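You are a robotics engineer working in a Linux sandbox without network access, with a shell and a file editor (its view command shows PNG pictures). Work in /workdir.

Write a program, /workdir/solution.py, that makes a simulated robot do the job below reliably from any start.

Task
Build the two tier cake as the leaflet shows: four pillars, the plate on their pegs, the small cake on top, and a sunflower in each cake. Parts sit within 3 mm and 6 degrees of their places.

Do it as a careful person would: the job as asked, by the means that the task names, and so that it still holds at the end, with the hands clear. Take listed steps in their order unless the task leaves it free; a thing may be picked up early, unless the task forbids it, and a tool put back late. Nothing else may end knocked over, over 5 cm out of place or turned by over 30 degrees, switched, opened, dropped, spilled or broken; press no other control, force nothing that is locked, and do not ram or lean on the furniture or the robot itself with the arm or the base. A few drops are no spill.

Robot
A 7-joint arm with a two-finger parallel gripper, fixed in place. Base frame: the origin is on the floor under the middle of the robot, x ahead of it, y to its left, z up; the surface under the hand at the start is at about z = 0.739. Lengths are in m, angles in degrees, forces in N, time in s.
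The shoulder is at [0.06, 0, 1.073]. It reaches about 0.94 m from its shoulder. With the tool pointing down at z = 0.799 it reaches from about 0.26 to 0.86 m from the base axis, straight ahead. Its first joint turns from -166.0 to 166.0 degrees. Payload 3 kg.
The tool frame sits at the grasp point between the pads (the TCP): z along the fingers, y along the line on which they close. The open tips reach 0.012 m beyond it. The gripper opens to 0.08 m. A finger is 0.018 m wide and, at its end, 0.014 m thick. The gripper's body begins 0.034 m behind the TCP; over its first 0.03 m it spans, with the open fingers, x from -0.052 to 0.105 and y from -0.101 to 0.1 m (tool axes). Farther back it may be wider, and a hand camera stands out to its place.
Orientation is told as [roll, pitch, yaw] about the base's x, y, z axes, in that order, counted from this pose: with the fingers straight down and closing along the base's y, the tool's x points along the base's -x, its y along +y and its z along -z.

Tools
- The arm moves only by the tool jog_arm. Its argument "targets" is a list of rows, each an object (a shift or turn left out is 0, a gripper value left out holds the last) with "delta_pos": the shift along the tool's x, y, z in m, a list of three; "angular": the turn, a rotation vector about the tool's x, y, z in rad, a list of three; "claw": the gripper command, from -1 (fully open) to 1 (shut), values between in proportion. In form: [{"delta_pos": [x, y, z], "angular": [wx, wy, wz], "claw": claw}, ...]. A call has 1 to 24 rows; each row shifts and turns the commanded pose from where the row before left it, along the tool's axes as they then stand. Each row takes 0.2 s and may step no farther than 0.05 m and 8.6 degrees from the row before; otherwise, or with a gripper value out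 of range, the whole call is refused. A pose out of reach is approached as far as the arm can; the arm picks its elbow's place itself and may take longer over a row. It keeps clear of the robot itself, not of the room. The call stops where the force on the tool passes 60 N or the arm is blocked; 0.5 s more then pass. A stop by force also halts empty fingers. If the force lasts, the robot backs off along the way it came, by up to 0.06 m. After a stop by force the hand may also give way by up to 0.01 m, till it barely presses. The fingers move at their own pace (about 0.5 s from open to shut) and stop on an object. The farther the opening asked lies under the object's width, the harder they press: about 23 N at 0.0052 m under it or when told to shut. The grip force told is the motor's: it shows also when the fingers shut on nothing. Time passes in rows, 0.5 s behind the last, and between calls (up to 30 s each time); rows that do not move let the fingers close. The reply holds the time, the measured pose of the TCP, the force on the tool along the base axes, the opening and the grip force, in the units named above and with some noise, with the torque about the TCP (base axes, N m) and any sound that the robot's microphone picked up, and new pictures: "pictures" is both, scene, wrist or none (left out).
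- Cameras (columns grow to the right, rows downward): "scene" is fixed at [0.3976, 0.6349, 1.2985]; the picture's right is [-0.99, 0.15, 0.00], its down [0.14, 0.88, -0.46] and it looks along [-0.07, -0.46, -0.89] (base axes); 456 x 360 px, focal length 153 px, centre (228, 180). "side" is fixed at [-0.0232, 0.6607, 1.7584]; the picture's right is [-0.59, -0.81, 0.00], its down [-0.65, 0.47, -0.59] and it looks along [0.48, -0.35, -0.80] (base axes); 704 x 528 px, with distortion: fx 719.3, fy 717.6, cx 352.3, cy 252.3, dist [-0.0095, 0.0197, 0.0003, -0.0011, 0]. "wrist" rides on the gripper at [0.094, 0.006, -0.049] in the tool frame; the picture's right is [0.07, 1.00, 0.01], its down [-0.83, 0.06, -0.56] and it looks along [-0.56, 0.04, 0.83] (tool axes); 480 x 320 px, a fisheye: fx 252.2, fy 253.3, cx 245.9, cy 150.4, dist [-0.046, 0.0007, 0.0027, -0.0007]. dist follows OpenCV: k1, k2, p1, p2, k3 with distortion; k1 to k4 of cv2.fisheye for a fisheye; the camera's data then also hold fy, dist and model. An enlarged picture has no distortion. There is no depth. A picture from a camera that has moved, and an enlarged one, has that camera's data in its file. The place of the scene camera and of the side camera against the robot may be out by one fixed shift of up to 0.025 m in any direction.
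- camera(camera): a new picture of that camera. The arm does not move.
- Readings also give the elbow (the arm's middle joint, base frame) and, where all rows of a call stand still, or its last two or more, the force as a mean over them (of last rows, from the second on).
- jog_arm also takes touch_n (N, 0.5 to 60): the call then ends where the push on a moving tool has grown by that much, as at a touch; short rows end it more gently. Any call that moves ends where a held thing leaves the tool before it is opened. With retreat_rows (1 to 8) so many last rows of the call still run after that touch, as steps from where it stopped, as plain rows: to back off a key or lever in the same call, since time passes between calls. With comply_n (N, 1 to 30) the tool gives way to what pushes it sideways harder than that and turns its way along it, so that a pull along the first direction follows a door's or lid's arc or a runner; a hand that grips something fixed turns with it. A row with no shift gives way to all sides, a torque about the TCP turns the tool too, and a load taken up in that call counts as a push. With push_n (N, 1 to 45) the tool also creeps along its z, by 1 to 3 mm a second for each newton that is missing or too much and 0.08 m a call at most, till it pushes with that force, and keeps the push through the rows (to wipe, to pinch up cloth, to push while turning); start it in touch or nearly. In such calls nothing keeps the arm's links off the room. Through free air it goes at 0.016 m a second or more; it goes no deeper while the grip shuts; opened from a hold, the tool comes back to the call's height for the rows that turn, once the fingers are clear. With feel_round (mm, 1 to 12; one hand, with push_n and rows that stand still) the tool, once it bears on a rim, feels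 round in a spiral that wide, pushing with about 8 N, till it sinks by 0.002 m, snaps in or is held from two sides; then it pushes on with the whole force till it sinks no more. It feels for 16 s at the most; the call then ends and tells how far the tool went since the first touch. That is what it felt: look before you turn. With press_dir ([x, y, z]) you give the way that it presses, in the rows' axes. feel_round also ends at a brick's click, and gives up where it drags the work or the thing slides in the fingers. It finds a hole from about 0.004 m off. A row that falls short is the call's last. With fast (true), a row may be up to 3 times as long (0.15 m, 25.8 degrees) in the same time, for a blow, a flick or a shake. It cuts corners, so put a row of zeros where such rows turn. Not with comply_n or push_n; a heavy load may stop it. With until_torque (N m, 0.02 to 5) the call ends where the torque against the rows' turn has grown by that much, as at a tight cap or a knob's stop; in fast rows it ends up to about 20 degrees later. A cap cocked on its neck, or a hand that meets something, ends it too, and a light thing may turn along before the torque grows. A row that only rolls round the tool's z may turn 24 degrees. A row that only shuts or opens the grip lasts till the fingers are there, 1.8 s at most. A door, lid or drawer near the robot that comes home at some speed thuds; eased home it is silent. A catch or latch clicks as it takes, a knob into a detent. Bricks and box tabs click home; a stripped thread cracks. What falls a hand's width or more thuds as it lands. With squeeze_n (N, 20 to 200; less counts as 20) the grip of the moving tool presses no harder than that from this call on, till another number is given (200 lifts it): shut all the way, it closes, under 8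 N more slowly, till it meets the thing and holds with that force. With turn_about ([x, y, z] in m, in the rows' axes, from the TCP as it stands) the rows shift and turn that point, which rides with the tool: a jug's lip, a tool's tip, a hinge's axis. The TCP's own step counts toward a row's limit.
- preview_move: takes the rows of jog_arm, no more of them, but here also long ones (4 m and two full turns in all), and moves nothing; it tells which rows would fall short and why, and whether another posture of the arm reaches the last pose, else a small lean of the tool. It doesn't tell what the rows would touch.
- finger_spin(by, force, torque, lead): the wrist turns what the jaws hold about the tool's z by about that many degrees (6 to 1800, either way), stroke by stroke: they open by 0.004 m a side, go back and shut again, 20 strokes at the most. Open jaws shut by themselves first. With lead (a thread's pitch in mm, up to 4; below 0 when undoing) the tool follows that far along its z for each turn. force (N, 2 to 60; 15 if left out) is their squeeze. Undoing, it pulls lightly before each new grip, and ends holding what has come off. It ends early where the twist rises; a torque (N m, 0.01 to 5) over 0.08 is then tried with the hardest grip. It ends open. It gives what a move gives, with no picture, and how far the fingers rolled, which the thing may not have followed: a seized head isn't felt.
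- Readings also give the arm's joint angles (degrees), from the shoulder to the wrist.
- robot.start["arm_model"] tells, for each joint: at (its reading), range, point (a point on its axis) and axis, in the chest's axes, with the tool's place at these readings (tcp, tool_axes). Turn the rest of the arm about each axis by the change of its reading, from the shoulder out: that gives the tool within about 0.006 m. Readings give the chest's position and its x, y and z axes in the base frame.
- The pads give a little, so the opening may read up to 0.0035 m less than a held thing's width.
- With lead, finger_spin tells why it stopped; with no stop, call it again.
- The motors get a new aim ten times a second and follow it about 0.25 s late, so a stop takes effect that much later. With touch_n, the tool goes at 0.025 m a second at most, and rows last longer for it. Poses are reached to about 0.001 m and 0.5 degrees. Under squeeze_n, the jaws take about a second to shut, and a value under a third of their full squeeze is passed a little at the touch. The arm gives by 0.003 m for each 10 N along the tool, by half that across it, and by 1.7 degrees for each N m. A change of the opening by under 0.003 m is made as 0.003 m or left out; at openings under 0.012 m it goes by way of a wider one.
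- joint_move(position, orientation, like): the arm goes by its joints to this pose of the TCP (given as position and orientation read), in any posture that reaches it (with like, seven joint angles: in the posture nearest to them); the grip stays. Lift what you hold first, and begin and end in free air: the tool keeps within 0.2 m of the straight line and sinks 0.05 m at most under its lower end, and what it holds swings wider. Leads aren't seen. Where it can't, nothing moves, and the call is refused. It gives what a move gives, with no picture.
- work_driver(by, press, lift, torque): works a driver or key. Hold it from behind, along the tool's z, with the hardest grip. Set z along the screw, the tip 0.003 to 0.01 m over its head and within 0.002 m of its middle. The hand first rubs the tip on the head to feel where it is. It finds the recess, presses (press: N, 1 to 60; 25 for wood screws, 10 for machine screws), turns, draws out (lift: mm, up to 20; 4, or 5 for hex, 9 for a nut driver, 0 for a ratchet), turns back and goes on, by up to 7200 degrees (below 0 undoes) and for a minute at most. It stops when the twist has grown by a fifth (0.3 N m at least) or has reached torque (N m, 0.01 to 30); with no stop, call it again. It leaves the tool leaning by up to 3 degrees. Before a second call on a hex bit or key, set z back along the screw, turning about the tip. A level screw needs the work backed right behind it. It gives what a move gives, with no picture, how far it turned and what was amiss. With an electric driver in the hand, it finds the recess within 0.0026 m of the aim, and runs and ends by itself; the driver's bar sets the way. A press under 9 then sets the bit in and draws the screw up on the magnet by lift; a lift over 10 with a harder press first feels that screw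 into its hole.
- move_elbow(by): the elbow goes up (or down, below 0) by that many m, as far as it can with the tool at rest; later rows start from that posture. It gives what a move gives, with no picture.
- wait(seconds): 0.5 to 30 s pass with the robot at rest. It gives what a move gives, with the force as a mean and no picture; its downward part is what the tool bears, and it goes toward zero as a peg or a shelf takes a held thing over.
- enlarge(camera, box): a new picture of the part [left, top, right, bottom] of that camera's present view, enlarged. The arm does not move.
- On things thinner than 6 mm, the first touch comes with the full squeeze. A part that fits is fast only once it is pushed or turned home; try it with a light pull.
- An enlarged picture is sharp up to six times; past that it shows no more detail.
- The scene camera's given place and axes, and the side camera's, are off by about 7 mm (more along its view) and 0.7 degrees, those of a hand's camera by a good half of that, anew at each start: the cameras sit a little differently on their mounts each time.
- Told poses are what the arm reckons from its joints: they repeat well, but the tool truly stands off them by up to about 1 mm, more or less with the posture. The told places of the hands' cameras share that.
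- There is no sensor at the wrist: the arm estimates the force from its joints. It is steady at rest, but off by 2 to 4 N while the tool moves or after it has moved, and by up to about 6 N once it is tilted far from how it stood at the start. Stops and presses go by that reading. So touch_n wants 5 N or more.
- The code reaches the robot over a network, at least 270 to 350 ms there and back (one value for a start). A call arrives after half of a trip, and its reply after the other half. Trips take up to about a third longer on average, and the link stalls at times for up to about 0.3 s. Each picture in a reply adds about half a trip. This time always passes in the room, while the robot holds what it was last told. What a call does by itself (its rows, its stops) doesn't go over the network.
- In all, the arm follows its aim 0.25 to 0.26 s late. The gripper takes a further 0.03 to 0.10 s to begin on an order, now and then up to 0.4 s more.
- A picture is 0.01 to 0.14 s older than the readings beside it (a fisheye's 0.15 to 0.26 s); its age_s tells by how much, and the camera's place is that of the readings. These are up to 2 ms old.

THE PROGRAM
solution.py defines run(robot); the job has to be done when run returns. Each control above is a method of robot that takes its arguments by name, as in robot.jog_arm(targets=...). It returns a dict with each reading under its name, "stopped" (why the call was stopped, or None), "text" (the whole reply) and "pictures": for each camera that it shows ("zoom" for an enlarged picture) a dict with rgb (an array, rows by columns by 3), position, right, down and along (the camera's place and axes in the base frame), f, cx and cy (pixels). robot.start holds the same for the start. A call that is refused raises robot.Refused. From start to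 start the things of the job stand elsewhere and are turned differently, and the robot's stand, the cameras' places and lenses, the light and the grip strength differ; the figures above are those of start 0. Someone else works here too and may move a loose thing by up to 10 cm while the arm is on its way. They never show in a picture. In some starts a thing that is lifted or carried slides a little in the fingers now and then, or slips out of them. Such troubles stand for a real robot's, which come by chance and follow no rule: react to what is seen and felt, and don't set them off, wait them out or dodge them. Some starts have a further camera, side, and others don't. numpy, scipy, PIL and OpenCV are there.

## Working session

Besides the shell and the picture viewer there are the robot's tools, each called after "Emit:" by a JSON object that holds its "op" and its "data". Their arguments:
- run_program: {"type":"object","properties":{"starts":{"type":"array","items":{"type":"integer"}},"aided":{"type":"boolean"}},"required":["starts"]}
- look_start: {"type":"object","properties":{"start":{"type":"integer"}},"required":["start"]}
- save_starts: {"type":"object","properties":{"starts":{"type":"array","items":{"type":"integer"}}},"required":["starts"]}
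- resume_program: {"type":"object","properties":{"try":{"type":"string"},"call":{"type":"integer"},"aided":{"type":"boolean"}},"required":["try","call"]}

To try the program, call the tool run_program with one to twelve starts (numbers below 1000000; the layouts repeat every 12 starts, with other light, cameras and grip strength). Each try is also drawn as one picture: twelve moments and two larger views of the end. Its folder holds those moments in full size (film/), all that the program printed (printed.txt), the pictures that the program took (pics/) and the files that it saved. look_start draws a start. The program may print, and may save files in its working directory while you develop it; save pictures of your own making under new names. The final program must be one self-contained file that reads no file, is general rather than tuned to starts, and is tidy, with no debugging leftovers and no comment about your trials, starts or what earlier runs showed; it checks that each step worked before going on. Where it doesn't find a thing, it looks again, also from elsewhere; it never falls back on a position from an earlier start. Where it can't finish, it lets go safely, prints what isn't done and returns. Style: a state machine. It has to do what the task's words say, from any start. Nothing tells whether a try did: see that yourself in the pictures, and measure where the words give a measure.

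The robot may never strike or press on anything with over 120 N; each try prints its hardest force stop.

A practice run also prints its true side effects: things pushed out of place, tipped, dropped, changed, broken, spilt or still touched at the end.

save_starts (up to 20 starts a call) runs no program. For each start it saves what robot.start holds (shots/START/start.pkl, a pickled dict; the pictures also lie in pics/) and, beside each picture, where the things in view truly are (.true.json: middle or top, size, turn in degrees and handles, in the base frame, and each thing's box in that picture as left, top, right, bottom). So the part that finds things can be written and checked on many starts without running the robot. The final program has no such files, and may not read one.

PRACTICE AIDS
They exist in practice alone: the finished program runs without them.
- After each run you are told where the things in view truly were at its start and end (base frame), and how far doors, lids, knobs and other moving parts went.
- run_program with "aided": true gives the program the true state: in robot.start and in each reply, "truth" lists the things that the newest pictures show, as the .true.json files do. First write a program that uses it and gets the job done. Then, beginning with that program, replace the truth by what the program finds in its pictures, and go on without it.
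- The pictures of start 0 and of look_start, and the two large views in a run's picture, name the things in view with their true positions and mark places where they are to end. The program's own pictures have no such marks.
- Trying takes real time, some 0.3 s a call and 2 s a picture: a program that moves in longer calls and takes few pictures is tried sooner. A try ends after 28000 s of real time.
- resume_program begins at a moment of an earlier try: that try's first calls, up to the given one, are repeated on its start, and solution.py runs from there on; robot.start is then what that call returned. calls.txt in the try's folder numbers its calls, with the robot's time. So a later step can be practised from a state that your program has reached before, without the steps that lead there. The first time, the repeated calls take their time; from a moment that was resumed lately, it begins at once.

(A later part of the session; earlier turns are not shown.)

```bash
cd /workdir && cat src/03_*.py src/04_*.py
```

```text
# ---------------------------------------------------------------------------------- outline fits

class View:
    """A picture of the wrist camera, with the pose from which it was taken."""

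    def __init__(self, picture, mount, bracket):
        axes = np.array([picture["right"], picture["down"], picture["along"]], float).T
        self.told = Pose(picture["position"], Rotation.from_matrix(axes).as_matrix())
        self.pose = self.told @ mount
        self.tool = self.told @ bracket.inverse()
        self.lens = Lens(picture)
        self.rgb = np.asarray(picture["rgb"], np.float32)
        self.free = np.zeros(self.rgb.shape[:2], np.uint8)
        self.free[3:-3, 3:-3] = 1
        self.squash = 0.0       # by what share a soft thing shows narrower than it is
        self.jaws = self.tool   # the frame along whose y it is squashed
        self.cache = {}

    def pixels(self, points):
        squashed = points - self.squash * self.jaws.inward(points)[..., 1:2] * self.jaws.R[:, 1]
        return self.lens.pixels(self.pose.inward(squashed))

    def screen(self, hull):
        """Leaves out what a convex body hides."""
        ahead = hull[unit(self.pose.inward(hull))[:, 2] > 0.1]
        if len(ahead) > 2:
            cv2.fillConvexPoly(self.free, cv2.convexHull(self.pixels(ahead).astype(np.int32)), 0)

    def at(self, image, pixels):
        rows, columns = self.free.shape
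        whole = np.rint(pixels).astype(int)
        return image[whole[..., 1].clip(0, rows - 1), whole[..., 0].clip(0, columns - 1)]

    def tint(self, name):
        if name not in self.cache:
            smooth = cv2.GaussianBlur(self.rgb, (0, 0), 0.8)
            self.cache[name] = TINTS[name](*np.moveaxis(np.log(smooth + 40), 2, 0))
        return self.cache[name]

    def slopes(self, name, blur):
        """The height of the tint's steps along the columns and the rows."""
        if (name, blur) not in self.cache:
            down, right = np.gradient(cv2.GaussianBlur(self.tint(name), (0, 0), blur))
            self.cache[name, blur] = np.dstack([right, down]) * (2.5 * blur * self.free[..., None])
        return self.cache[name, blur]


class Lens:
    def __init__(self, picture):
        self.focal = np.array([picture["f"], picture.get("fy") or picture["f"]], float)
        self.centre = np.array([picture["cx"], picture["cy"]]) - 0.5
        self.fisheye = picture["dist"] if picture.get("model") == "fisheye" else None
        self.size = np.array(np.shape(picture["rgb"])[1::-1])

    def pixels(self, points):
        if self.fisheye is None:
            return self.centre + self.focal * points[..., :2] / np.maximum(points[..., 2:], 1e-3)
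        angle = np.minimum(np.arctan2(norm(points[..., :2]), points[..., 2]), 1.4)
        bent = angle * np.polyval([*self.fisheye[::-1], 1], angle ** 2)
        return self.centre + self.focal * unit(points[..., :2]) * bent[..., None]


class Trace:
    """The outline of one solid as it should show in one view."""
    CONTRAST = 0.12

    def __init__(self, solid, pose, scale, view):
        points, normals = solid.outline(pose.inward(view.pose.p) / scale)
        self.solid, self.view = solid, view
        self.points, self.normals = pose.outward(points * scale), normals @ pose.R.T
        self.pixels = view.pixels(self.points)
        self.per_mm = view.pixels(self.points + MM * self.normals) - self.pixels

    def votes(self, shifts, blur):
        """How much of the outline meets an edge, for each shift in the picture."""
        blur = max(1, round(blur * (1 + self.solid.rough / 2)))
        slopes = self.view.at(self.view.slopes(self.solid.tint, blur), self.pixels[::2] + shifts[:, None])
        normals = unit(self.per_mm[::2])
        across = -(slopes * normals).sum(2)
        across = np.maximum(across, -self.solid.contrary * across)
        along = slopes[..., 0] * normals[:, 1] - slopes[..., 1] * normals[:, 0]
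        return np.tanh(np.maximum(across - abs(along), 0) / (3 * self.CONTRAST)).sum(1)

    def find_edges(self, shift, window):
        """Notes how far outside each visible point the edge lies (mm), and how sure it is."""
        seen = self.view.at(self.view.free, self.pixels + shift) > 0
        self.points, self.normals = self.points[seen], self.normals[seen]
        self.pixels, self.per_mm = self.pixels[seen], self.per_mm[seen]
        self.misses = self.sure = np.zeros(0)
        if not seen.any():
            return self
        step = 0.5 / norm(self.per_mm).mean()
        half = int((window + self.solid.rough) / step) + 2
        offsets = np.arange(-half - 8, half + 9) * step
        probes = (self.pixels + shift)[:, None] + self.per_mm[:, None] * offsets[:, None]
        tints = ndimage.map_coordinates(self.view.tint(self.solid.tint),
                                        [probes[..., 1], probes[..., 0]], order=1, mode="nearest")
        fall = -10 * ndimage.gaussian_filter1d(tints, 2.5, order=1)[:, 7:-7]
        fall = np.maximum(fall, -self.solid.contrary * fall)
        rows, peak = np.arange(len(fall)), fall[:, 1:-1].argmax(1) + 1
        before, top, after = fall[rows, peak - 1], fall[rows, peak], fall[rows, peak + 1]
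        between = np.clip(0.5 * (after - before) / (2 * top - before - after + 1e-9), -1, 1)
        self.misses = (peak - 1 - half + between) * step + self.per_mm @ shift / norm(self.per_mm) ** 2
        self.sure = np.clip(top / self.CONTRAST - 0.3, 0, 1) * (top >= np.maximum(before, after))
        return self

    def jacobian(self, frame):
        """How far (mm) the points move outward as the thing shifts (mm) and turns (degrees)."""
        normals = self.normals @ frame.R
        return np.hstack([normals, np.cross(frame.inward(self.points), normals) * DEG / MM])


def nudged(pose, frame, step):
    """The pose after a shift (mm) and turn (degrees) in the given frame."""
    return frame @ Pose(step[:3] * MM, rotation(step[3:6] * DEG)) @ frame.inverse() @ pose


def best_shift(shape, pose, scale, view, within):
    """The shift in the picture, up to so many mm, at which the outline fits best, and its score."""
    per_mm = view.lens.focal[0] * MM / max(view.pose.inward(pose.p)[2], 0.05)
    step = max(0.8, within / 14)
    offsets = np.arange(-(within // step), within // step + 1) * step * per_mm
    shifts = np.stack(np.meshgrid(offsets, offsets), axis=-1).reshape(-1, 2)
    traces = [Trace(solid, pose, scale, view) for solid in shape]
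    votes = sum(trace.votes(shifts, 0.7 * step * per_mm) for trace in traces)
    return shifts[votes.argmax()], 2 * votes.max() / sum(len(trace.points) + 1 for trace in traces)


def robust_step(traces, jacobian, drift, spread, window):
    """One least squares step that ignores stray edges; each kind of outline may show a bit fat."""
    profiles = list(dict.fromkeys(trace.solid.profile for trace in traces))
    kinds = np.concatenate([np.full(len(t.misses), profiles.index(t.solid.profile)) for t in traces])
    rough = np.concatenate([np.full(len(t.misses), t.solid.rough) for t in traces])
    misses = np.concatenate([trace.misses for trace in traces])
    weights = np.concatenate([trace.sure for trace in traces]) / (0.4 + 0.4 * rough) ** 2
    rows = np.hstack([jacobian, np.eye(len(profiles))[kinds]])
    stiffness = np.r_[spread, np.full(len(profiles), 0.15)] ** -2.0
    pull = stiffness * np.r_[drift, np.zeros(len(profiles))]
    trust = 1.0
    for softness in (2, 1, 0.5, 0.3, 0.2, 0.2, 0.2, 0.2):
        weighted = rows.T * (weights * trust)
        step = np.linalg.solve(weighted @ rows + np.diag(stiffness), weighted @ misses - pull)
        trust = 1 / (1 + ((misses - rows @ step) / (softness * window + rough)) ** 2)
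    return step[:len(drift)]


@dataclass
class Fit:
    pose: Pose
    quality: float   # the share of the visible outline that lies on an edge
    traces: list

    @property
    def error(self):
        return np.minimum(abs(np.concatenate([[1.0]] + [trace.misses for trace in self.traces])), 0.6).mean()


def agreement(traces):
    hits = sum((t.sure * (abs(t.misses) < 0.6 + t.solid.rough)).sum() for t in traces)
    return hits / (sum(len(trace.misses) for trace in traces) + 5)


def fit(shape, scale, guesses, views, spread, within, frame=None):
    """Fits a shape to the views, starting from the most promising of the guessed poses.

    spread: how far the pose may lie off the guess (mm and degrees), in the axes of frame.
    within: how far (mm) to search for the outline in each view.
    Of several views each may slip a little, since the arm does not know its pose exactly.
    """
    starts = [(guess, [best_shift(shape, guess, scale, view, within) for view in views])
              for guess in guesses]
    starts.sort(key=lambda start: -sum(score for _, score in start[1]))
    spread = np.r_[spread, np.full(3 * len(views), 0.6 if len(views) > 1 else 0.01)]
    fits = []
    for pose, found in starts[:3]:
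        shifts, drift = [shift for shift, _ in found], np.zeros(len(spread))
        pivot = frame or Pose(pose.p)
        for window in (2.5, 2.0, 1.5, 1.0, 0.8, None):
            traces = [Trace(solid, pose.shifted(slip * MM), scale, view).find_edges(shift, window or 2.0)
                      for view, shift, slip in zip(views, shifts, drift[6:].reshape(-1, 3)) for solid in shape]
            if window:
                jacobian = np.vstack([np.c_[t.jacobian(pivot), np.kron([t.view is v for v in views], t.normals)]
                                      for t in traces])
                step = robust_step(traces, jacobian, drift, spread, window)
                pose, drift, shifts = nudged(pose, pivot, step), drift + step, np.zeros((len(views), 2))
        fits.append(Fit(pose, agreement(traces), traces))
    return max(fits, key=lambda one: one.quality)


def calibrate(views, cake, scale, mount):
    """Finds the large cake's pose, the kit's scale and the camera's error on its bracket together."""
    shifts = [best_shift(LARGE_CAKE, cake, scale, view, 10)[0] for view in views]
    spread = [50, 50, 15, 0.1, 0.1, 20, 3, 3, 7, 0.5, 0.5, 0.5, 4]
    for window in (3.0, 2.5, 2.0, 1.5, 1.0, 0.8, 0.8):
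        traces = [Trace(solid, cake, scale, view).find_edges(shift, window)
                  for view, shift in zip(views, shifts) for solid in LARGE_CAKE]
        pivot = Pose(cake.p)
        jacobian = np.vstack([np.c_[t.jacobian(pivot), -t.jacobian(t.view.pose),
                                    ((t.points - cake.p) * t.normals).sum(1) / MM / 100] for t in traces])
        drift = np.r_[0, 0, 0, swing(UP, cake.axis) / DEG,
                      mount.p / MM, rotation_vector(mount.R) / DEG, 100 * (scale - 1)]
        step = robust_step(traces, jacobian, drift, spread, window)
        cake, mount = nudged(cake, pivot, step), mount @ nudged(Pose(), Pose(), step[6:])
        scale, shifts = scale * (1 + step[12] / 100), np.zeros((len(views), 2))
        for view in views:
            view.pose = view.told @ mount
    traces = [Trace(solid, cake, scale, view).find_edges(np.zeros(2), 2.0)
              for view in views for solid in LARGE_CAKE]
    return Fit(cake, agreement(traces), traces), scale, mount


def turned_to_marks(pose, scale, views, tint, count, rings):
    """The pose, turned about its axis so that x points at one of so many evenly spaced marks."""
    samples = 720 // count
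    points = pose.outward(np.array([r * circle(count * samples) + z * UP for r, z in rings]) * MM * scale)
    tints = np.array([view.at(view.tint(tint), view.pixels(points)) for view in views])
    folded = ndimage.gaussian_filter1d(tints.reshape(-1, samples).mean(0), 7, mode="wrap")
    return pose @ Pose(R=yaw(2 * np.pi * folded.argmax() / (count * samples)))


def measured_icing(pose, scale, view):
    """The small cake's icing, with each strand at the angle at which it shows."""
    rings = np.array([r * circle(1440) + z * UP for r, z in ICING.profile[-3:]])
    tints = view.at(view.tint(ICING.tint), view.pixels(pose.outward(rings * MM * scale)))
    iced = tints > (np.percentile(tints, 30) + np.percentile(tints, 85)) / 2
    share = ndimage.gaussian_filter1d(iced.mean(0), 18, mode="wrap")
    peaks = (share == ndimage.maximum_filter1d(share, 120, mode="wrap")) & (share > 0.3)
    return replace(ICING, angles=tuple(np.flatnonzero(peaks) * 2 * np.pi / len(share)))


# -------------------------------------------------------------------------------- rough finding

def ramp(value, low, high):
    return np.clip((value - low) / (high - low), 0, 1)


def colour_maps(view):
    """How much each pixel looks like each stuff; the hand's own fingers tell what white is."""
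    fingers = view.rgb[3:-3, 3:-3][view.free[3:-3, 3:-3] == 0]
    balanced = view.rgb * 180 / np.percentile(fingers, 75, axis=0)
    r, g, b = np.moveaxis(cv2.GaussianBlur(balanced.astype(np.float32), (0, 0), 0.6), 2, 0)
    warm = (r - b) / (r + b + 20)
    cloth = ndimage.minimum_filter(ndimage.uniform_filter(warm, 5), 41)
    light = r / np.median(r[warm < np.percentile(warm[b > 90], 30)])
    pale = ramp(warm - cloth, 0.035, 0.07) * ramp(warm, 0.14, 0.09) * ramp(light, 0.85, 1.1)
    return {
        "sponge": ramp(warm, 0.3, 0.42) * ramp(g / (r + 5), 0.4, 0.5),
        "velvet": ramp((r - g) / (r + g + 20), 0.2, 0.3) * ramp((r + b - 2 * g) / (r + 20), 0.1, 0.25),
        "petal": ramp((g - b) / (g + 20), 0.42, 0.55) * ramp(g, 50, 80) * ramp(r - g, -10, 5),
        "stick": ndimage.grey_opening(pale, 3),
        "thing": ramp(warm, 0.0, 0.04) * ramp(light, 0.75, 0.95),
        "print": ndimage.grey_closing(ramp(ndimage.black_tophat(np.log(g + 20), 11), 0.1, 0.25), 15),
        "white": TINTS["white"](*np.log(np.array([r, g, b]) + 40)),
    }


class Chart:
    """Top views of the table, made from a sweep of plain pictures, and the things that they show."""
    CELL = 3 * MM
    CORNER = np.array([-0.36, -0.93])
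    SIZE = (460, 620)

    def __init__(self, views, table, scale):
        self.views, self.table, self.scale = views, table, scale
        self.maps = [colour_maps(view) for view in views]
        self.xy = self.CORNER + np.moveaxis(np.indices(self.SIZE), 0, 2) * self.CELL
        self.fixtures = np.full(self.SIZE, table)   # how high the blocks and the leaflet stand

    def cells(self, points):
        cells = np.rint((points[:, :2] - self.CORNER) / self.CELL).astype(np.int32)
        return cells.clip(0, np.array(self.SIZE, np.int32) - 1)

    def within(self, point, radius):
        return norm(self.xy - point[:2]) < radius

    def layers(self, stuff, height):
        """For each view, what it shows at that height over the table, and where it sees at all."""
        points = np.dstack([self.xy, np.full(self.SIZE, self.table + height)])
        for view, maps in zip(self.views, self.maps):
            pixels = view.pixels(points).astype(np.float32)
            seen = cv2.remap(view.free, pixels, None, cv2.INTER_NEAREST)
            yield (cv2.remap(maps[stuff], pixels, None, cv2.INTER_LINEAR),
                   seen * ramp(norm(points - view.pose.p), 0.95, 0.6))

    @staticmethod
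    def merged(layers):
        values, weights = (np.array(column) for column in zip(*layers))
        return ((values * weights).sum(0) / (weights.sum(0) + 0.3)).astype(np.float32)

    def level(self, stuff, height):
        return self.merged(self.layers(stuff, height))

    def ring_mean(self, image, inner, outer):
        half = int(outer * self.scale / self.CELL)
        radii = norm(np.indices((2 * half + 1,) * 2).T - half) * self.CELL / self.scale
        ring = (radii >= inner) & (radii <= outer)
        return cv2.filter2D(image, -1, ring / ring.sum())

    def peaks(self, scores, least, apart, most):
        """The best places in {height: score}, the best first."""
        heights, stack = list(scores), np.array(list(scores.values()))
        best, found = stack.max(0) * self.within(SHOULDER, 0.98), []
        while best.max() > least and len(found) < most:
            row, column = np.unravel_index(best.argmax(), self.SIZE)
            found.append(np.r_[self.xy[row, column], self.table + heights[stack[:, row, column].argmax()]])
            best[self.within(found[-1], apart)] = 0
        return found

    def blobs(self, stuff, heights, ring, around):
        levels = {height: self.level(stuff, height) for height in heights}
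        return {height: self.ring_mean(level, *ring) - self.ring_mean(level, *around)
                for height, level in levels.items()}

    def large_cakes(self):
        return self.peaks(self.blobs("sponge", [0.03], (0, 0.125), (0.15, 0.17)), 0.25, 0.2, 1)

    def small_cakes(self):
        return self.peaks(self.blobs("velvet", [0.03, 0.06], (0, 0.056), (0.062, 0.075)), 0.06, 0.1, 2)

    def plates(self):
        layers = []
        for white, seen in self.layers("white", 0.005):
            steps = []
            for way in circle(24)[:, :2] * self.scale / self.CELL:
                inside, rim, outside = (np.roll(white, np.rint(-way * radius).astype(int), (0, 1))
                                        for radius in (0.045, 0.072, 0.085))
                steps.append(ramp(np.minimum(inside, rim) - outside, 0.0, 0.12))
            layers.append((np.mean(steps, axis=0), ndimage.minimum_filter(seen, 40)))
        return self.peaks({0.005: self.merged(layers)}, 0.6, 0.1, 2)

    def flowers(self):
        found = []
        for _ in range(3):
            scores = self.blobs("petal", [0.028, 0.042, 0.075], (0.018, 0.04), (0.046, 0.06))
            scores[0.042] *= 1.15
            for middle in self.peaks(scores, 0.08, 0.1, 1):
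                self.set_aside(middle + 0.052 * self.scale * circle(24))
                found.append(middle)
        return found

    def flowers_on(self, cake):
        scores = self.blobs("petal", [0.06, 0.095, 0.13], (0.02, 0.04), (0, 0.014))
        return self.peaks({z: score * self.within(cake, 0.16) for z, score in scores.items()}, 0.25, 0.06, 3)

    def pillars(self):
        """The standing ones, then the lying ones."""
        levels = [self.level("stick", height * self.scale) for height in (0.04, 0.07, 0.1)]
        score = np.cbrt(np.prod([self.ring_mean(level, 0, 0.007) for level in levels], axis=0))
        standing = self.peaks({0.068: score - self.ring_mean(score, 0.016, 0.024)}, 0.25, 0.038, 5)
        for middle in standing:
            self.set_aside(np.vstack([middle + 0.016 * circle(12) + z * UP for z in (-0.035, 0.035)]))
        return standing + self.peaks(self.blobs("stick", [0.01], (0, 0.03), (0.045, 0.06)), 0.12, 0.05, 4)

    def leaflet(self):
        """The middle of the leaflet's front edge: a straight border with print behind it."""
        printed = self.level("print", 0.0)
        covered = np.maximum(printed, self.level("thing", 0.0))
        offsets = np.moveaxis(np.indices((171, 171)) - 85, 0, 2) * self.CELL
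        options = []
        for heading in np.arange(-120, 120, 5) * DEG:
            depth, side = np.moveaxis(offsets @ yaw(heading)[:2, :2], 2, 0)
            sheet = (abs(depth - 0.08) < 0.07) * (abs(side) < 0.2)
            border = np.sign(depth) * (abs(depth) < 0.03) * (abs(side) < 0.2)
            score = (cv2.filter2D(printed, -1, sheet / sheet.sum())
                     * cv2.filter2D(covered, -1, border / abs(border).sum()))
            options.append((score.max(), heading, *self.xy.reshape(-1, 2)[score.argmax()]))
        _, heading, x, y = max(options)
        return Pose((x, y, self.table), yaw(heading))

    def set_aside(self, hull):
        """Takes a thing that has been found out of all views."""
        for view in self.views:
            view.screen(hull)

    def raised(self, heights, hull):
        """The heights, with a convex body stood among them in five terraces."""
        for z in np.linspace(hull[:, 2].min(), hull[:, 2].max(), 6)[:-1]:
            mask = np.zeros(self.SIZE, np.uint8)
            cv2.fillConvexPoly(mask, cv2.convexHull(self.cells(hull[hull[:, 2] >= z])[:, ::-1]), 1)
            heights = np.maximum(heights, mask * (z + np.ptp(hull[:, 2]) / 5))
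        return heights

    def loose_parts(self, cake):
        """Rough middles of the flowers, pillars, plate and small cake; also charts the fixtures."""
        plates, small_cakes, on_cake = self.plates(), self.small_cakes(), self.flowers_on(cake)
        self.set_aside(cake + LARGE_CAKE_BODY.hull() * self.scale * (1.05, 1.05, 1))
        for middle in plates[:1] + small_cakes[:1]:
            self.set_aside(np.r_[middle[:2], max(middle[2] - 0.03, self.table)] + 0.088 * self.scale * circle(24))
        leaflet = self.leaflet().outward(LEAFLET)
        self.set_aside(leaflet)
        flowers = self.flowers() + on_cake
        blocks = ndimage.grey_opening(self.level("thing", 0.035) > 0.45, 5)
        self.fixtures = self.raised(self.table + 0.045 * blocks, leaflet)
        return flowers, self.pillars(), plates, small_cakes
```

```bash
cd /workdir && cat src/05_*.py src/06_*.py
```

```text
# ---------------------------------------------------------------------------------- arm and eye

def stance(pose):
    """A tool pose as bearing, reach, height, lean (two values) and twist of the wrist."""
    attitude = yaw(-bearing(pose.p)) @ pose.R @ FINGERS_DOWN
    lean = swing(UP, attitude[:, 2])
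    twist = Pose(R=rotation(-lean) @ attitude).heading
    return np.r_[bearing(pose.p), reach(pose.p), pose.p[2], lean[:2], wrap(twist - 45 * DEG) + 45 * DEG]


def from_stance(angle, radius, z, lean_x=0.0, lean_y=0.0, twist=0.0):
    return Pose(polar(angle, radius, z),
                yaw(angle) @ rotation([lean_x, lean_y, 0]) @ yaw(twist) @ FINGERS_DOWN)


def stretch(pose):
    """How far the wrist is from the shoulder; the arm is straight at 0.719 m."""
    shoulder = pose.inward(SHOULDER)
    return np.hypot(shoulder[2] + 0.207, norm(shoulder[:2]) - 0.088)


def route(start, goal, height, stride):
    """Poses, one a row, that lead up to a height, round the robot and down to the goal."""
    first, last = stance(start), stance(goal)
    raised = [np.r_[end[:2], max(height, end[2]), end[3:]] for end in (first, last)]
    for corner, end in zip(raised, (start, goal)):
        corner[1] -= max(0, stretch(from_stance(*corner)) - max(0.7, stretch(end)))
    stances = [first]
    for a, b in zip([first, *raised], [*raised, last]):
        change = b - a
        length = np.hypot(change[0] * max(a[1], b[1]), norm(change[1:3]))
        lean = max(norm(a[3:5]), norm(b[3:5]))
        turn = abs(change[0] + change[5]) + norm(change[3:5]) + abs(change[0]) * lean
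        count = int(np.ceil(max(length, 0.31 * turn) / stride - 1e-6))
        stances += list(np.linspace(a, b, count + 1)[1:])
    eased = ndimage.uniform_filter1d(np.array(stances + [last] * 2), 3, axis=0, mode="nearest")
    return [from_stance(*one) for one in eased]


def line(start, goal, step):
    turn = rotation_vector(start.R.T @ goal.R)
    count = int(max(norm(goal.p - start.p) / step, norm(turn) / (5 * DEG))) + 1
    return [Pose(start.p + share * (goal.p - start.p), start.R @ rotation(share * turn))
            for share in np.arange(1, count + 1) / count]


class Arm:
    ROW_TIME = 0.2
    PAD_GIVE = 0.13 * MM   # for each newton
    JAW_STEP = 3.2 * MM    # the jaws make no smaller move

    def __init__(self, robot):
        self.robot = robot
        self.note(robot.start)

    def note(self, reply):
        turned = Rotation.from_euler("xyz", reply["orientation"], degrees=True).as_matrix()
        self.pose = Pose(reply["position"], turned @ FINGERS_DOWN)
        self.force = np.array(reply["wrist_force"], float)
        self.gap, self.squeeze = reply["finger_gap"], reply["gripper_force"]
        self.joints = reply["joint angles"]
        return reply.get("stopped")

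    def rows(self, path):
        steps = [a.inverse() @ b for a, b in zip([self.pose] + path, path)]
        return [{"delta_pos": step.p.tolist(), "angular": rotation_vector(step.R).tolist()}
                for step in steps]

    def can_follow(self, path):
        thinned = path[::-(len(path) // 24 + 1)][::-1]
        try:
            return "fall short" not in self.robot.preview_move(targets=self.rows(thinned))["text"]
        except self.robot.Refused:
            return False

    def follow(self, path, **options):
        """Moves through the poses; returns why it was stopped, if it was."""
        for _ in range(6):
            rows = self.rows(path)
            stops = (self.note(self.robot.jog_arm(targets=rows[first:first + 24], **options))
                     for first in range(0, len(rows), 24))
            stopped = next(filter(None, stops), None)
            if not (stopped and "left the tool" in stopped and self.holds()):
                break
            nearest = np.argmin([norm(pose.outward(0.1 * X) - self.pose.outward(0.1 * X)) for pose in path])
            path = line(self.pose, path[nearest], 0.01) + path[nearest + 1:]
        return stopped

    def slide(self, goal, speed, **options):
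        return self.follow(line(self.pose, goal, speed * self.ROW_TIME), **options)

    def settle(self, goal, point=np.zeros(3), within=0.3 * MM):
        """Nudges the sticking joints until a point that rides with the tool stands over its goal."""
        for attempt in range(10):
            lack = goal.outward(point) - self.pose.outward(point)
            if norm(lack * (1, 1, 0.3)) < within * (1 + attempt / 8):
                break
            aim = self.pose.shifted(lack)
            self.follow([aim.shifted(1.5 * MM * UP), aim, aim, aim])

    def raise_elbow(self):
        """Brings back an elbow that has wandered off to one side; the tool stays where it is."""
        if abs(self.joints[2]) > 20:
            angles = Rotation.from_matrix(self.pose.R @ FINGERS_DOWN).as_euler("xyz", degrees=True)
            like = [min(bearing(self.pose.p) / DEG, 95), self.joints[1], 0, *self.joints[3:]]
            with suppress(self.robot.Refused):
                self.note(self.robot.joint_move(position=self.pose.p.tolist(), orientation=angles.tolist(),
                                                like=[float(angle) for angle in like]))

    def rest(self):
        self.note(self.robot.wait(seconds=0.5))

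    def set_gap(self, gap):
        """Sends the jaws to that gap, at their gentle pace, and waits until they stand."""
        rows = [{"claw": float(np.clip(1 - gap / 0.04, -1, 1))}] + [{"delta_pos": [0, 0, 0]}] * 2
        for _ in range(3):
            self.note(self.robot.jog_arm(targets=rows, squeeze_n=20))
            if self.gap > gap - self.JAW_STEP:
                break
        for _ in range(4):
            before = self.gap
            self.rest()
            if abs(self.gap - before) < 0.3 * MM:
                break

    def close_on(self, gap, force):
        """Closes to that gap, and a step or two further if the thing is too soft to bear that force."""
        for _ in range(3):
            self.set_gap(gap)
            if self.squeeze > 0.8 * force:
                break
            gap -= max(self.JAW_STEP, 0.95 * MM * (force - self.squeeze))

    def holds(self):
        """Whether something still presses on the pads; a light grip may read as none for a moment."""
        for _ in range(2):
            if self.squeeze < 0.9:
                self.rest()
        return self.squeeze >= 0.9


class Eye:
    """The wrist camera."""

    def __init__(self, robot, arm):
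        self.robot, self.arm = robot, arm
        view = View(robot.camera(camera="wrist")["pictures"]["wrist"], Pose(), Pose())
        self.lens = view.lens
        self.bracket = arm.pose.inverse() @ view.told   # where the camera is said to sit on the tool
        self.mount = Pose()                             # how it truly sits against that

    def pixels(self, tool, points):
        return self.lens.pixels((tool @ self.bracket @ self.mount).inward(points))

    def look(self, points=None, margin=0.0):
        """A picture, enlarged to the given points and a margin (m) round them where they allow it."""
        self.arm.rest()
        box = None
        if points is not None:
            around = points[:, None] + margin * np.vstack([np.eye(3), -np.eye(3)])
            pixels = self.pixels(self.arm.pose, around.reshape(-1, 3)).clip(0, self.lens.size)
            side = max(int(np.ptp(pixels, axis=0).max()), 80)
            if side < self.lens.size[1]:
                corner = np.clip((pixels.min(0) + pixels.max(0) - side) // 2, 0, self.lens.size - side)
                box = [int(value) for value in (*corner, *(corner + side))]
        if box:
            picture = self.robot.enlarge(camera="wrist", box=box)["pictures"]["zoom"]
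        else:
            picture = self.robot.camera(camera="wrist")["pictures"]["wrist"]
        view = View(picture, self.mount, self.bracket)
        for hull in finger_hulls(self.arm.gap):
            view.screen(view.tool.outward(hull))
        return view


# ------------------------------------------------------------------------------ parts and grips

@dataclass(frozen=True, eq=False)
class Kind:
    """A kind of part, how to see it and how to hold it; sizes are nominal."""
    name: str
    shape: tuple
    round_shape: tuple    # for searching: it looks the same however it is turned about its axis
    height: float
    middle: float         # the height of what the chart shows of it
    tilts: tuple          # by about how many degrees it may lie tilted when it has fallen
    width: float          # where it is held
    slack: float          # how much wider the jaws open
    pinch: float          # how far under the width they are sent at first
    force: float          # with how much it is to be held
    tips: float           # how high the finger tips stand on the part
    press: float          # how far past its seat it is lowered; a squeezed ring won't pass its post
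    aside: float = 0.0    # how far from its axis the grip is
    roll: float = 0.0     # by how much the outer finger of such a grip is rolled downward
    leans: tuple = (0,)   # by how many degrees the hand may lean against its axis
    marks: tuple = ()     # what tells its turn: tint, count, and the rings that they lie on
    turns: int = 24       # in how many ways round it may be seated
    play: tuple = (0.01, 1.5, 1.5, 2, 3, 2)   # how far it shifts in the hand; x is the line of sight

    @property
    def soft(self):
        return self.force < 10

    def hull(self, pose, scale):
        return pose.outward(np.vstack([solid.hull() for solid in self.shape]) * scale)

    def close_shape(self, pose, scale, view):
        """Its shape with the details that tell its tilt in the hand."""
        if self is SMALL_CAKE:
            return self.shape + (measured_icing(pose, scale, view),)
        return {FLOWER: self.shape + (STEM,), PILLAR: WHOLE_PILLAR + (PILLAR_TOP,)}.get(self, self.shape)


FLOWER = Kind("sunflower", FLOWER_SHAPE, ROUND_FLOWER, height=51.3 * MM, middle=42 * MM, tilts=(23, 47, 68),
              width=34.2 * MM, slack=12 * MM, pinch=5.3 * MM, force=3.1, tips=42.5 * MM, press=-0.5 * MM,
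              leans=(0, 12, 22, 30, 37, 44, 52, 60, 68), marks=("yellow", 11, ((42, 41.5), (43, 41.5))))
PILLAR = Kind("pillar", PILLAR_SHAPE, WHOLE_PILLAR, height=97.6 * MM, middle=62 * MM, tilts=(65, 90, 115),
              width=20 * MM, slack=14 * MM, pinch=5 * MM, force=12, tips=77 * MM, press=1.5 * MM,
              leans=(0, 20, 40, 55, 70, 90))
PLATE = Kind("plate", PLATE_SHAPE, PLATE_RIM, height=37.5 * MM, middle=5 * MM, tilts=(15, 30),
             width=20.5 * MM, slack=16 * MM, pinch=6 * MM, force=12, tips=17 * MM, press=1.5 * MM,
             leans=(0, 12, 22), marks=("dark", 4, ((62, 6), (64, 6))), turns=4,
             play=(1, 1.5, 1.5, 2, 3, 2))
SMALL_CAKE = Kind("small cake", SMALL_CAKE_SHAPE, SMALL_CAKE_SHAPE, height=56 * MM, middle=30 * MM,
                  tilts=(15, 30), width=51 * MM, slack=8.4 * MM, pinch=2.5 * MM, force=7.0, tips=18 * MM,
                  press=-31.5 * MM, aside=36.8 * MM, roll=15 * DEG, play=(2, 1.5, 3, 4, 5, 3),
                  marks=("white", 12, ((30, 55), (38, 53), (46, 48))), turns=12)


@dataclass(frozen=True, eq=False)
class Step:
    """A step of the leaflet."""
    name: str
    kind: Kind
    seat: np.ndarray   # where the part's foot belongs, from the top of the large cake's tube
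    depth: float       # how far it slides into or onto what takes it


LOWER_STEPS = (
    Step("sunflower in the large cake", FLOWER, -32.5 * MM * UP, 33 * MM),
    *(Step(f"{name} pillar", PILLAR, PEG_CIRCLE[k] - 32.4 * MM * UP, 33 * MM)
      for name, k in (("far", 0), ("left", 1), ("right", 3), ("near", 2))))
PLATE_STEP = Step("plate on the pillars", PLATE, 59 * MM * UP, 6.5 * MM)
CAKE_STEP = Step("small cake on the plate", SMALL_CAKE, 65 * MM * UP, 31.5 * MM)
STEPS = (*LOWER_STEPS, PLATE_STEP, CAKE_STEP, Step("sunflower in the small cake", FLOWER, 89 * MM * UP, 8 * MM))

HAND = np.vstack([lattice((-52, -101, -100), (38, 101, -34), 15),
                  lattice((38, -25, -85), (115, 35, -34), 15),
                  lattice((-50, -50, -290), (50, 50, -100), 30)]) * MM


def grips(kind, part, scale, table):
    """The tool poses that hold a part, each with how far the hand leans against its axis."""
    fingers = np.vstack(finger_hulls(kind.width))
    if part.tilt > 70 * DEG:
        uphill = part.R.T @ UP
        headings = np.arctan2(uphill[1], uphill[0]) + np.array([0, np.pi])
    else:
        headings = np.arange(0, 360, 15) * DEG
    for lean, side in product(np.unique(np.outer(kind.leans, (-1, 1))) * DEG, (1, -1) if kind.aside else (0,)):
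        attitude = rotation(lean * Y - side * kind.roll * X) @ FINGERS_DOWN
        if kind is PILLAR:
            grasp = (kind.tips * scale + 12 * MM) * UP
        else:
            corner = np.array([9 * np.sign(-lean), 0, 12]) * MM
            along = corner * (min(1, abs(lean) / (40 * DEG)), 0, 1)
            grasp = (-(attitude @ along)[0], side * kind.aside * scale, kind.tips * scale - (attitude @ corner)[2])
        for heading in headings:
            tool = part @ Pose(R=yaw(heading)) @ Pose(grasp, attitude)
            lowest = tool.outward(fingers)[:, 2].min()
            yield tool.shifted(max(0, table + 1 * MM - lowest) * UP), abs(lean)


def fit_part(kind, scale, guess, views, spread, within, frame=None):
    """Fits a part that stands free; a grip may have left a soft one a little oval."""
    fits = [fit(kind.shape, scale, [guess], views, spread, within, frame)]
    if kind.soft and fits[0].quality < 0.75:
        for share, angle in product((0.03, 0.06, 0.09), range(0, 180, 30)):
            for view in views:
                view.squash, view.jaws = share, guess @ Pose(R=yaw(angle * DEG))
            fits.append(fit(kind.shape, scale, [guess], views, spread, within, frame))
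        for view in views:
            view.squash = 0.0
    return max(fits, key=lambda one: one.quality + 0.08 * (one is fits[0]))


def fit_held(kind, shape, scale, held, view, gap):
    """Fits a part that is squeezed to that gap; it may have slid or swivelled between the pads."""
    pads = view.tool @ Pose(8 * MM * UP)
    sight = pads @ Pose(R=rotation(swing(X, unit(pads.inward(view.pose.p)))))
    squashes = 1 - gap / (kind.width * scale) + np.linspace(-0.03, 0.045, 6) if kind.soft else [0.0]
    fits = []
    for swivels in ([0], np.arange(-30, 31, 5)):
        guesses = [nudged(view.tool @ held, pads, np.r_[0, 0, 0, swivel * Y]) for swivel in swivels]
        for view.squash in squashes:
            fits.append(fit(shape, scale, guesses, [view], kind.play, 7, sight))
        found = min(fits, key=lambda one: one.error)
        if found.quality > 0.7:
            break
    unmoved = found if kind.soft else fit(shape, scale, [view.tool @ held], [view], [0.1] * 6, 0, sight)
    return unmoved if unmoved.error < found.error + 0.02 else found


def strain(tool):
    """How awkward a tool pose is for the arm."""
    _, _, _, lean_x, lean_y, twist = stance(tool)
    if stretch(tool) > 0.7185 or abs(twist - 45 * DEG) > 150 * DEG:
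        return np.inf
    return (6 * ramp(stretch(tool), 0.69, 0.7185) ** 2 + 0.2 * abs(twist) + lean_x ** 2 + 0.5 * lean_y ** 2
            + ramp(abs(twist - 45 * DEG), 135 * DEG, 150 * DEG))


class Terrain:
    """How high things stand over each cell of a chart."""
    MARGINS = (0.0, 0.009, 0.018, 0.03)

    def __init__(self, chart, hulls):
        self.chart = chart
        heights = reduce(chart.raised, hulls, chart.fixtures)
        self.grown = [ndimage.maximum_filter(heights, 1 + 2 * round(margin / chart.CELL))
                      for margin in self.MARGINS]

    def room(self, points):
        """About how far the points keep from everything, up to the widest margin."""
        cells = tuple(self.chart.cells(points).T)
        over = [points[:, 2] - heights[cells] for heights in self.grown]
        return min(self.MARGINS[-1], *(np.maximum(gap, margin).min()
                                       for gap, margin in zip(over, (-np.inf, *self.MARGINS))))

    def crowding(self, tool, gap):
        hand = self.room(tool.outward(HAND))
        fingers = self.room(tool.outward(np.vstack(finger_hulls(gap))))
        return 10 * (1 - hand / self.MARGINS[-1]) ** 2 + 3 * ramp(fingers, 0, -0.03)
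```

```bash
cd /workdir && cat src/07_*.py
```

```text
# -------------------------------------------------------------------------------- state machine

class Job:
    """Each state is a method that returns the next state; a Trouble leads to RECOVER."""
    TRIES = 8          # troubles allowed for one step
    GOOD = 0.5         # the least quality of a fit that is believed
    HOVER = 0.075      # how far over its seat a part is brought
    CLEAR = 0.31       # at this height over the table the hand passes over everything

    def __init__(self, robot):
        self.robot = robot
        self.arm = Arm(robot)
        self.eye = Eye(robot, self.arm)
        self.table, self.scale = 0.739, 1.0
        self.cake = None      # the top of the large cake's tube, with x toward a socket
        self.chart = None
        self.spots = {}       # kind -> rough poses of the loose parts
        self.built = {}       # step -> the part's pose on the large cake
        self.part = None      # the pose of the part to be picked
        self.held = None      # the pose of the held part in the tool frame
        self.shape = ()       # the held part's outlines
        self.turn = 0.0       # how far round its seat the held part goes down
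        self.lost = None      # where the part was when it left the hand
        self.troubles = 0

    def run(self):
        state = self.survey
        while state:
            try:
                state = state()
            except (Trouble, self.robot.Refused) as trouble:
                print(f"{state.__name__}: {trouble}")
                self.troubles += 1
                state = self.recover if self.troubles <= self.TRIES and self.step else self.finish

    @property
    def step(self):
        return next((step for step in STEPS if step not in self.built), None)

    @property
    def kind(self):
        return self.step.kind

    # ----- states

    def survey(self):
        """SURVEY: looks round until the large cake shows."""
        views, start = [], bearing(np.array(self.robot.start["position"]))
        for turn in (0, 28, 56, -28, 84, -56, 112, -84):
            self.travel(from_stance(min(start + turn * DEG, 108 * DEG), 0.38, self.table + 0.38))
            views.append(self.eye.look())
            self.chart = Chart(views, self.table, self.scale)
            for spot in self.chart.large_cakes() if len(views) > 2 else ():
                if self.find_large_cake(spot):
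                    return self.calibrate
        raise Trouble("the large cake is not in sight")

    def calibrate(self):
        """CALIBRATE: views the sockets from many sides, for the cake's pose and the camera's own."""
        views = []
        for twist, roll, pitch, aside, height in (
                (0, 0, 0, 0.12, 0.17), (-75, 0, 0, 0, 0.11), (0, 24, 0, 0, 0.12), (0, 0, 0, -0.11, 0.15),
                (0, 0, 24, 0, 0.13), (0, -24, 0, 0, 0.12), (90, 0, 0, 0, 0.1), (170, 0, 0, 0, 0.11),
                (80, 0, 0, 0.1, 0.2)):
            attitude = yaw(bearing(self.cake.p) + twist * DEG) @ rotation(np.array([roll, pitch, 0]) * DEG)
            self.travel(Pose(self.cake.p + attitude @ (0.02, aside, height), attitude @ FINGERS_DOWN))
            views.append(self.eye.look(self.cake.outward(0.08 * circle(12)), 0.005))
            found, self.scale, self.eye.mount = calibrate(views, self.cake, self.scale, self.eye.mount)
            self.cake = found.pose
            if agreement([trace for trace in found.traces if trace.view is views[-1]]) < self.GOOD:
                raise Trouble("the views of the large cake do not agree")
        outward = bearing(self.cake.p)
        self.cake = Pose(self.cake.p, yaw(outward + wrap(self.cake.heading - outward, np.pi / 2)))
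        self.table = self.cake.p[2] - LARGE_CAKE_HEIGHT * self.scale
        return self.sweep

    def sweep(self):
        """SWEEP: charts the table along two arcs; along other ones after each trouble."""
        turns = bearing(self.cake.p) + np.linspace(-1, 1, 6) * (55 + 3 * self.troubles) * DEG
        turns = (turns - max(0, turns.max() - 108 * DEG))[::self.sides(self.cake.p)[1]]
        inner = (0.38, 0.35, 0.32, 0.42)[self.troubles % 4]
        views = []
        for radius, turn in (*product([inner], turns), *product([inner + 0.2], turns[::-1])):
            self.travel(from_stance(turn, radius, self.table + 0.38))
            views.append(self.eye.look())
        self.chart = Chart(views, self.table, self.scale)
        if self.troubles and not any(map(self.find_large_cake, self.chart.large_cakes() + [self.cake.p])):
            print("the top of the large cake does not show as it should")
        for kind, points in zip((FLOWER, PILLAR, PLATE, SMALL_CAKE), self.chart.loose_parts(self.cake.p)):
            wanted = sum(step.kind is kind for step in STEPS if step not in self.built)
            self.spots[kind] = [Pose(point - kind.middle * self.scale * UP)
                                for point in sorted(points[:wanted], key=reach) + points[wanted:]]
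        if self.lost:
            self.spots[self.kind].append(self.lost)
            self.spots[self.kind].sort(key=lambda spot: norm((spot.p - self.lost.p)[:2]))
        return self.find

    def find(self):
        """FIND: looks at the likely spots, one by one, until the next part shows at one."""
        while self.spots[self.kind]:
            self.part = self.inspect(self.spots[self.kind].pop(0))
            if self.part and not any(self.sits(step, self.part, 10 * MM) for step in self.built):
                on_post = self.step is CAKE_STEP and norm(self.part.p - self.seat().p) < 9 * MM
                return self.verify if on_post else self.pick
        raise Trouble(f"no {self.kind.name} is in sight")

    def pick(self):
        """PICK: looks once more from just above the part, grips it and lifts it clear."""
        kind, arm = self.kind, self.arm
        grip = self.choose_grip()
        arm.set_gap(self.opening)
        self.travel(self.before(grip))
        view = self.eye.look(kind.hull(self.part, self.scale), 0.008)
        found = fit_part(kind, self.scale, self.part, [view], [1.5, 1.5, 0.03, 0.3, 0.3, 1], 6,
                         self.middle(self.part))
        if found.quality < 0.8 * self.GOOD or norm(found.pose.p - self.part.p) > 5 * MM:
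            raise Trouble(f"the {kind.name} is no longer where it was")
        grip, self.part = found.pose @ self.part.inverse() @ grip, found.pose
        self.expect(arm.slide(grip, 0.015, touch_n=9))
        arm.settle(grip, within=0.7 * MM)
        arm.close_on(kind.width * self.scale - kind.pinch, kind.force)
        if not arm.holds():
            raise Trouble(f"the fingers did not meet the {kind.name}")
        self.held, self.shape = arm.pose.inverse() @ self.part, kind.close_shape(self.part, self.scale, view)
        self.expect(arm.slide(arm.pose.shifted(0.05 * UP), 0.03))
        return self.carry

    def carry(self):
        """CARRY: brings the part over its seat, and sees that the cake is still there."""
        self.check_grip()
        self.turn = self.choose_turn()
        self.check_cake(self.seated(self.HOVER))
        self.travel(self.seated(self.HOVER))
        self.check_grip()
        return self.insert

    def insert(self):
        """INSERT: lowers the part slowly into its seat; where it meets a rim, tries close beside."""
        arm, depth, short = self.arm, self.step.depth * self.scale, -self.kind.press * self.scale
        self.expect(arm.slide(self.seated(depth + 12 * MM), 0.04))
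        self.check_grip()
        for beside in (np.zeros(3), *(1.8 * MM * circle(6))):
            mouth = self.seated(depth + 2 * MM).shifted(beside)
            arm.slide(mouth, 0.01, touch_n=9)
            arm.settle(mouth, self.held.p)
            arm.slide(self.seated(short).shifted(beside), 0.005, touch_n=7)
            self.check_grip()
            left = (arm.pose @ self.held).p[2] - self.seat().p[2] - max(short, 0)
            if left < 0.55 * depth:
                return self.release
        raise Trouble(f"the {self.kind.name} does not go home")

    def release(self):
        """RELEASE: opens and draws the hand back."""
        self.let_go()
        return self.verify

    def verify(self):
        """VERIFY: measures the part in its seat, and where the cake now stands."""
        step, views = self.step, self.top_views()
        # The soft ring shows less exactly than it sits once it lies flat round its post.
        freedom, within = (0.3, 4.5 * MM) if step is CAKE_STEP else (4, 2.8 * MM)
        found = fit_part(step.kind, self.scale, self.seat(), views, [2, 2, freedom, freedom, freedom, 3], 8)
        self.cake = self.locate_cake([self.cake], views, 8) or self.cake
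        if found.quality < self.GOOD or not self.sits(step, found.pose, within):
            raise Trouble(f"the {step.kind.name} does not sit in its place")
        self.built[step] = Pose(step.seat * self.scale, yaw(found.pose.heading - self.cake.heading))
        self.troubles, self.lost = 0, None
        print(f"done: {step.name}")
        return self.find if self.step else self.finish

    def recover(self):
        """RECOVER: backs off; tries once more with a part that is still held, or takes stock anew."""
        if self.held and self.arm.holds():
            self.arm.slide(self.arm.pose.shifted(0.04 * UP), 0.02)
            return self.carry if self.troubles % 2 else self.put_back
        self.let_go()
        if self.spots:
            return self.sweep
        self.cake, self.scale, self.eye.mount = None, 1.0, Pose()
        return self.survey

    def put_back(self):
        """PUT BACK: sets the held part down where it was picked."""
        grip = self.part @ self.held.inverse()
        self.travel(grip.shifted(0.06 * UP))
        self.arm.slide(grip, 0.008, touch_n=7)
        self.let_go()
        return self.sweep

    def finish(self):
        """FINISH: takes the empty hand away, and tells what is left undone."""
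        with suppress(Trouble, self.robot.Refused):
            if self.held and self.arm.holds():
                self.put_back()
        with suppress(Trouble, self.robot.Refused):
            if self.step:
                self.let_go()
            self.travel(from_stance(bearing(self.arm.pose.p), 0.36, self.table + 0.42))
        undone = [step.name for step in STEPS if step not in self.built]
        print("not done: " + ", ".join(undone) if undone else "the cake is built")

    # ----- seeing

    def middle(self, part):
        return Pose(part.outward(self.kind.middle * self.scale * UP))

    def landmarks(self):
        """The outlines that show on top of what is built so far, the middle one first."""
        shapes = {step: placed(step.kind.shape, Pose(step.seat, pose.R)) for step, pose in self.built.items()}
        if PLATE_STEP in shapes:
            return shapes[PLATE_STEP][:1] if CAKE_STEP in shapes else shapes[PLATE_STEP]
        return sum((shapes.get(step) or placed(SOCKET if step.kind is PILLAR else TUBE, Pose(step.seat * (1, 1, 0)))
                    for step in LOWER_STEPS), ())

    def locate_cake(self, guesses, views, within, rise=0.03):
        """The pose of the large cake by its landmarks, or None; rise is how unsure its height is."""
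        for view in views if CAKE_STEP in self.built else ():
            view.screen(SMALL_CAKE.hull(guesses[0] @ self.built[CAKE_STEP], self.scale))
        found = fit(self.landmarks(), self.scale, guesses, views, [20, 20, rise, 0.03, 0.03, 5], within)
        return Pose(found.pose.p, yaw(found.pose.heading)) if found.quality > self.GOOD else None

    def find_large_cake(self, spot):
        """Looks down on the large cake at a rough spot; tells whether its pose was found."""
        top = np.r_[spot[:2], self.table + LARGE_CAKE_HEIGHT * self.scale]
        self.travel(from_stance(bearing(top), reach(top) + 0.04, self.table + self.CLEAR))
        view = self.eye.look(top + 0.12 * circle(12))
        top = fit(self.landmarks()[:1], self.scale, [Pose(top)], [view], [50, 50] + [0.03] * 4, 45).pose.p
        heading, shares = (self.cake.heading, [0]) if self.cake else (0, [-0.08, -0.04, 0, 0.04, 0.08])
        guesses = [Pose(top + share * (top - view.pose.p), yaw(heading + angle * DEG))
                   for share in shares for angle in range(-45, 45, 3)]
        found = self.locate_cake(guesses, [view], 3, 0.03 if self.cake else 20)
        self.cake = found or self.cake
        return found is not None

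    def top_views(self):
        """Two views of all that stands on the large cake, from either side."""
        top = np.r_[self.cake.p[:2], self.seat().p[2] + self.kind.height * self.scale]
        points = np.vstack([self.kind.hull(self.seat(), self.scale), self.cake.outward(0.08 * circle(12))])
        views = []
        for side in self.sides(top):
            self.travel(from_stance(bearing(top) + side * 0.06 / reach(top), reach(top), top[2] + 0.12))
            views.append(self.eye.look(points, 0.008))
        return views

    def sides(self, point):
        """Left and right of a point, the nearer side first."""
        return (-1, 1) if bearing(self.arm.pose.p) < bearing(point) else (1, -1)

    def inspect(self, spot):
        """The pose of the loose part near a rough one, or None."""
        kind, views, middle = self.kind, [], self.middle(spot)
        upright = middle.shifted(-kind.middle * self.scale * UP)
        around = norm(kind.hull(upright, self.scale) - middle.p).max()
        for side in self.sides(middle.p):
            radius = np.clip(reach(middle.p) - 0.08, 0.36, 0.7)
            angle = min(bearing(middle.p), 110 * DEG - 0.12 / radius) + side * 0.12 / radius
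            self.travel(from_stance(angle, radius, max(self.table + self.CLEAR, middle.p[2] + 0.18)))
            views.append(self.eye.look(middle.p[None], around + 0.025))
        tilted = [nudged(upright, middle, np.r_[0, 0, 0, tilt * way])
                  for tilt in kind.tilts for way in circle(min(36, 4 + tilt // 2))]
        fits = []
        for guesses in ([upright], tilted):
            pose = fit(kind.round_shape, self.scale, guesses, views, [20, 20, 20, 8, 8, 5], 24, middle).pose
            if kind.marks:
                pose = turned_to_marks(pose, self.scale, views, *kind.marks)
            fits.append(fit_part(kind, self.scale, pose, views, [5, 5, 5, 5, 5, 2], 1, middle))
            if fits[-1].quality > 0.8:
                break
        found = max(fits, key=lambda one: one.quality)
        return found.pose if found.quality > self.GOOD else None

    def check_grip(self):
        """Sees that the part is still held, and measures how it sits in the fingers."""
        kind, arm = self.kind, self.arm
        view = self.eye.look(kind.hull(arm.pose @ self.held, self.scale), 0.006)
        found = fit_held(kind, self.shape, self.scale, self.held, view, arm.gap + arm.PAD_GIVE * arm.squeeze)
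        if found.quality < 0.8 * self.GOOD or not arm.holds():
            raise Trouble(f"the {kind.name} is not in the hand as it was")
        self.held = view.tool.inverse() @ found.pose

    def check_cake(self, near):
        """Looks past the held part at the cake, from a tool pose as near the given one as will do."""
        points = self.cake.outward(np.vstack([solid.hull() for solid in self.landmarks()]) * self.scale)
        held = self.kind.hull(self.held, self.scale)
        free = np.zeros(self.eye.lens.size[::-1], np.uint8)
        free[5:230, 20:-20] = 1
        cv2.fillConvexPoly(free, cv2.convexHull(self.eye.pixels(Pose(), held).astype(np.int32)), 0)

        def merit(shift):
            tool = near.shifted(shift)
            if not 0.33 < reach(tool.p) < reach(near.p) + 0.05 or strain(tool) > strain(near) + 0.5:
                return -np.inf
            pixels = self.eye.pixels(tool, points).astype(int).clip(0, self.eye.lens.size - 1)
            return min(free[pixels[:, 1], pixels[:, 0]].mean(), 0.55) - norm(shift)

        self.travel(near.shifted(max(lattice((-0.2, -0.2, 0), (0.2, 0.2, 0.15), 0.051), key=merit)))
        view = self.eye.look(points, 0.005)
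        view.screen(view.tool.outward(held))
        found = self.locate_cake([self.cake], [view], 8)
        if found is None:
            raise Trouble("the large cake is no longer where it was")
        if norm(found.p - self.cake.p) > 2 * MM:   # less is within the error of one slanted view
            self.cake = found

    # ----- planning and moving

    @property
    def opening(self):
        return self.kind.width * self.scale + self.kind.slack

    def seat(self, turn=None):
        return self.cake @ Pose(self.step.seat * self.scale, yaw(self.turn if turn is None else turn))

    def sits(self, step, pose, within):
        return norm(self.cake.inward(pose.p) - step.seat * self.scale) < within and pose.tilt < 5.5 * DEG

    def seated(self, above=0.0):
        """The tool pose that holds the part so far above its seat."""
        return (self.seat() @ self.held.inverse()).shifted(above * UP)

    @staticmethod
    def before(tool):
        """Where the hand stands before it reaches in, and after it has let go."""
        return tool @ Pose(0.07 * unit((UP - tool.axis) @ tool.R * (1, 0, 1)))

    def terrain(self):
        hulls = [kind.hull(spot, self.scale) for kind, spots in self.spots.items() for spot in spots
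                 if norm((spot.p - self.cake.p)[:2]) > 0.16]
        if self.cake:
            hulls += [self.cake.outward(LARGE_CAKE_BODY.hull() * self.scale)]
            hulls += [step.kind.hull(self.cake @ pose, self.scale) for step, pose in self.built.items()]
        return Terrain(self.chart, hulls)

    def turns(self, held, terrain):
        """The ways round in which a part held so can be seated, as (cost, turn), the best first."""
        options = []
        for turn in np.linspace(0, 2 * np.pi, self.kind.turns, endpoint=False):
            tool = self.seat(turn) @ held.inverse()
            options.append((strain(tool) + terrain.crowding(tool, self.opening), turn))
        return sorted(options)

    def choose_grip(self):
        terrain = self.terrain()
        options = [(strain(tool) + terrain.crowding(tool, self.opening) + 3 * lean ** 2 + lean, tool)
                   for tool, lean in grips(self.kind, self.part, self.scale, self.table)]
        options = [(cost + 0.5 * self.turns(tool.inverse() @ self.part, terrain)[0][0], tool)
                   for cost, tool in sorted(options, key=lambda option: option[0])[:16]]
        for cost, tool in sorted(options, key=lambda option: option[0]):
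            if cost < np.inf and self.arm.can_follow(self.path(self.before(tool)) + [tool]):
                return tool
        raise Trouble(f"the {self.kind.name} is out of reach")

    def choose_turn(self):
        for cost, turn in self.turns(self.held, self.terrain()):
            tool = self.seat(turn) @ self.held.inverse()
            if cost < np.inf and self.arm.can_follow(self.path(tool.shifted(self.HOVER * UP)) + [tool]):
                return turn
        raise Trouble(f"the {self.kind.name} cannot be seated as it is held")

    def path(self, goal):
        """The lowest route to the goal on which the hand and its load keep clear."""
        start, stride = self.arm.pose, 0.022 if self.held else 0.045
        if self.chart is None:
            return route(start, goal, goal.p[2], stride)
        points = [HAND, *finger_hulls(self.arm.gap)]
        points = np.vstack(points + ([self.kind.hull(self.held, self.scale)] if self.held else []))
        terrain = self.terrain()
        ends = [(end.p, terrain.room(end.outward(points)) - 2 * MM) for end in (start, goal)]

        def clear(pose):
            wanted = min(0.025, *(room + 0.5 * max(0, norm((pose.p - p)[:2]) - 0.02) for p, room in ends))
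            return terrain.room(pose.outward(points)) > wanted

        for height in (0, *np.arange(max(start.p[2], goal.p[2]), self.table + 0.42, 0.025)):
            path = route(start, goal, height, stride)
            if all(clear(pose) for a, b in zip(path, path[1:]) for pose in line(a, b, 0.02)):
                break
        return path

    def travel(self, goal):
        off = self.arm.pose.inverse() @ goal
        if norm(off.p) > 4 * MM or norm(rotation_vector(off.R)) > 1.5 * DEG:
            self.expect(self.arm.follow(self.path(goal)))
            self.arm.raise_elbow()

    def let_go(self):
        """Opens the fingers and draws them back."""
        if self.held:
            self.lost, self.held = self.arm.pose @ self.held, None
        self.arm.set_gap(max(self.opening, self.arm.gap))
        if self.arm.pose.p[2] < self.table + self.CLEAR:
            self.expect(self.arm.slide(self.before(self.arm.pose), 0.04))

    @staticmethod
    def expect(stopped):
        if stopped:
            raise Trouble(f"the arm was stopped: {stopped}")


def run(robot):
    Job(robot).run()
```

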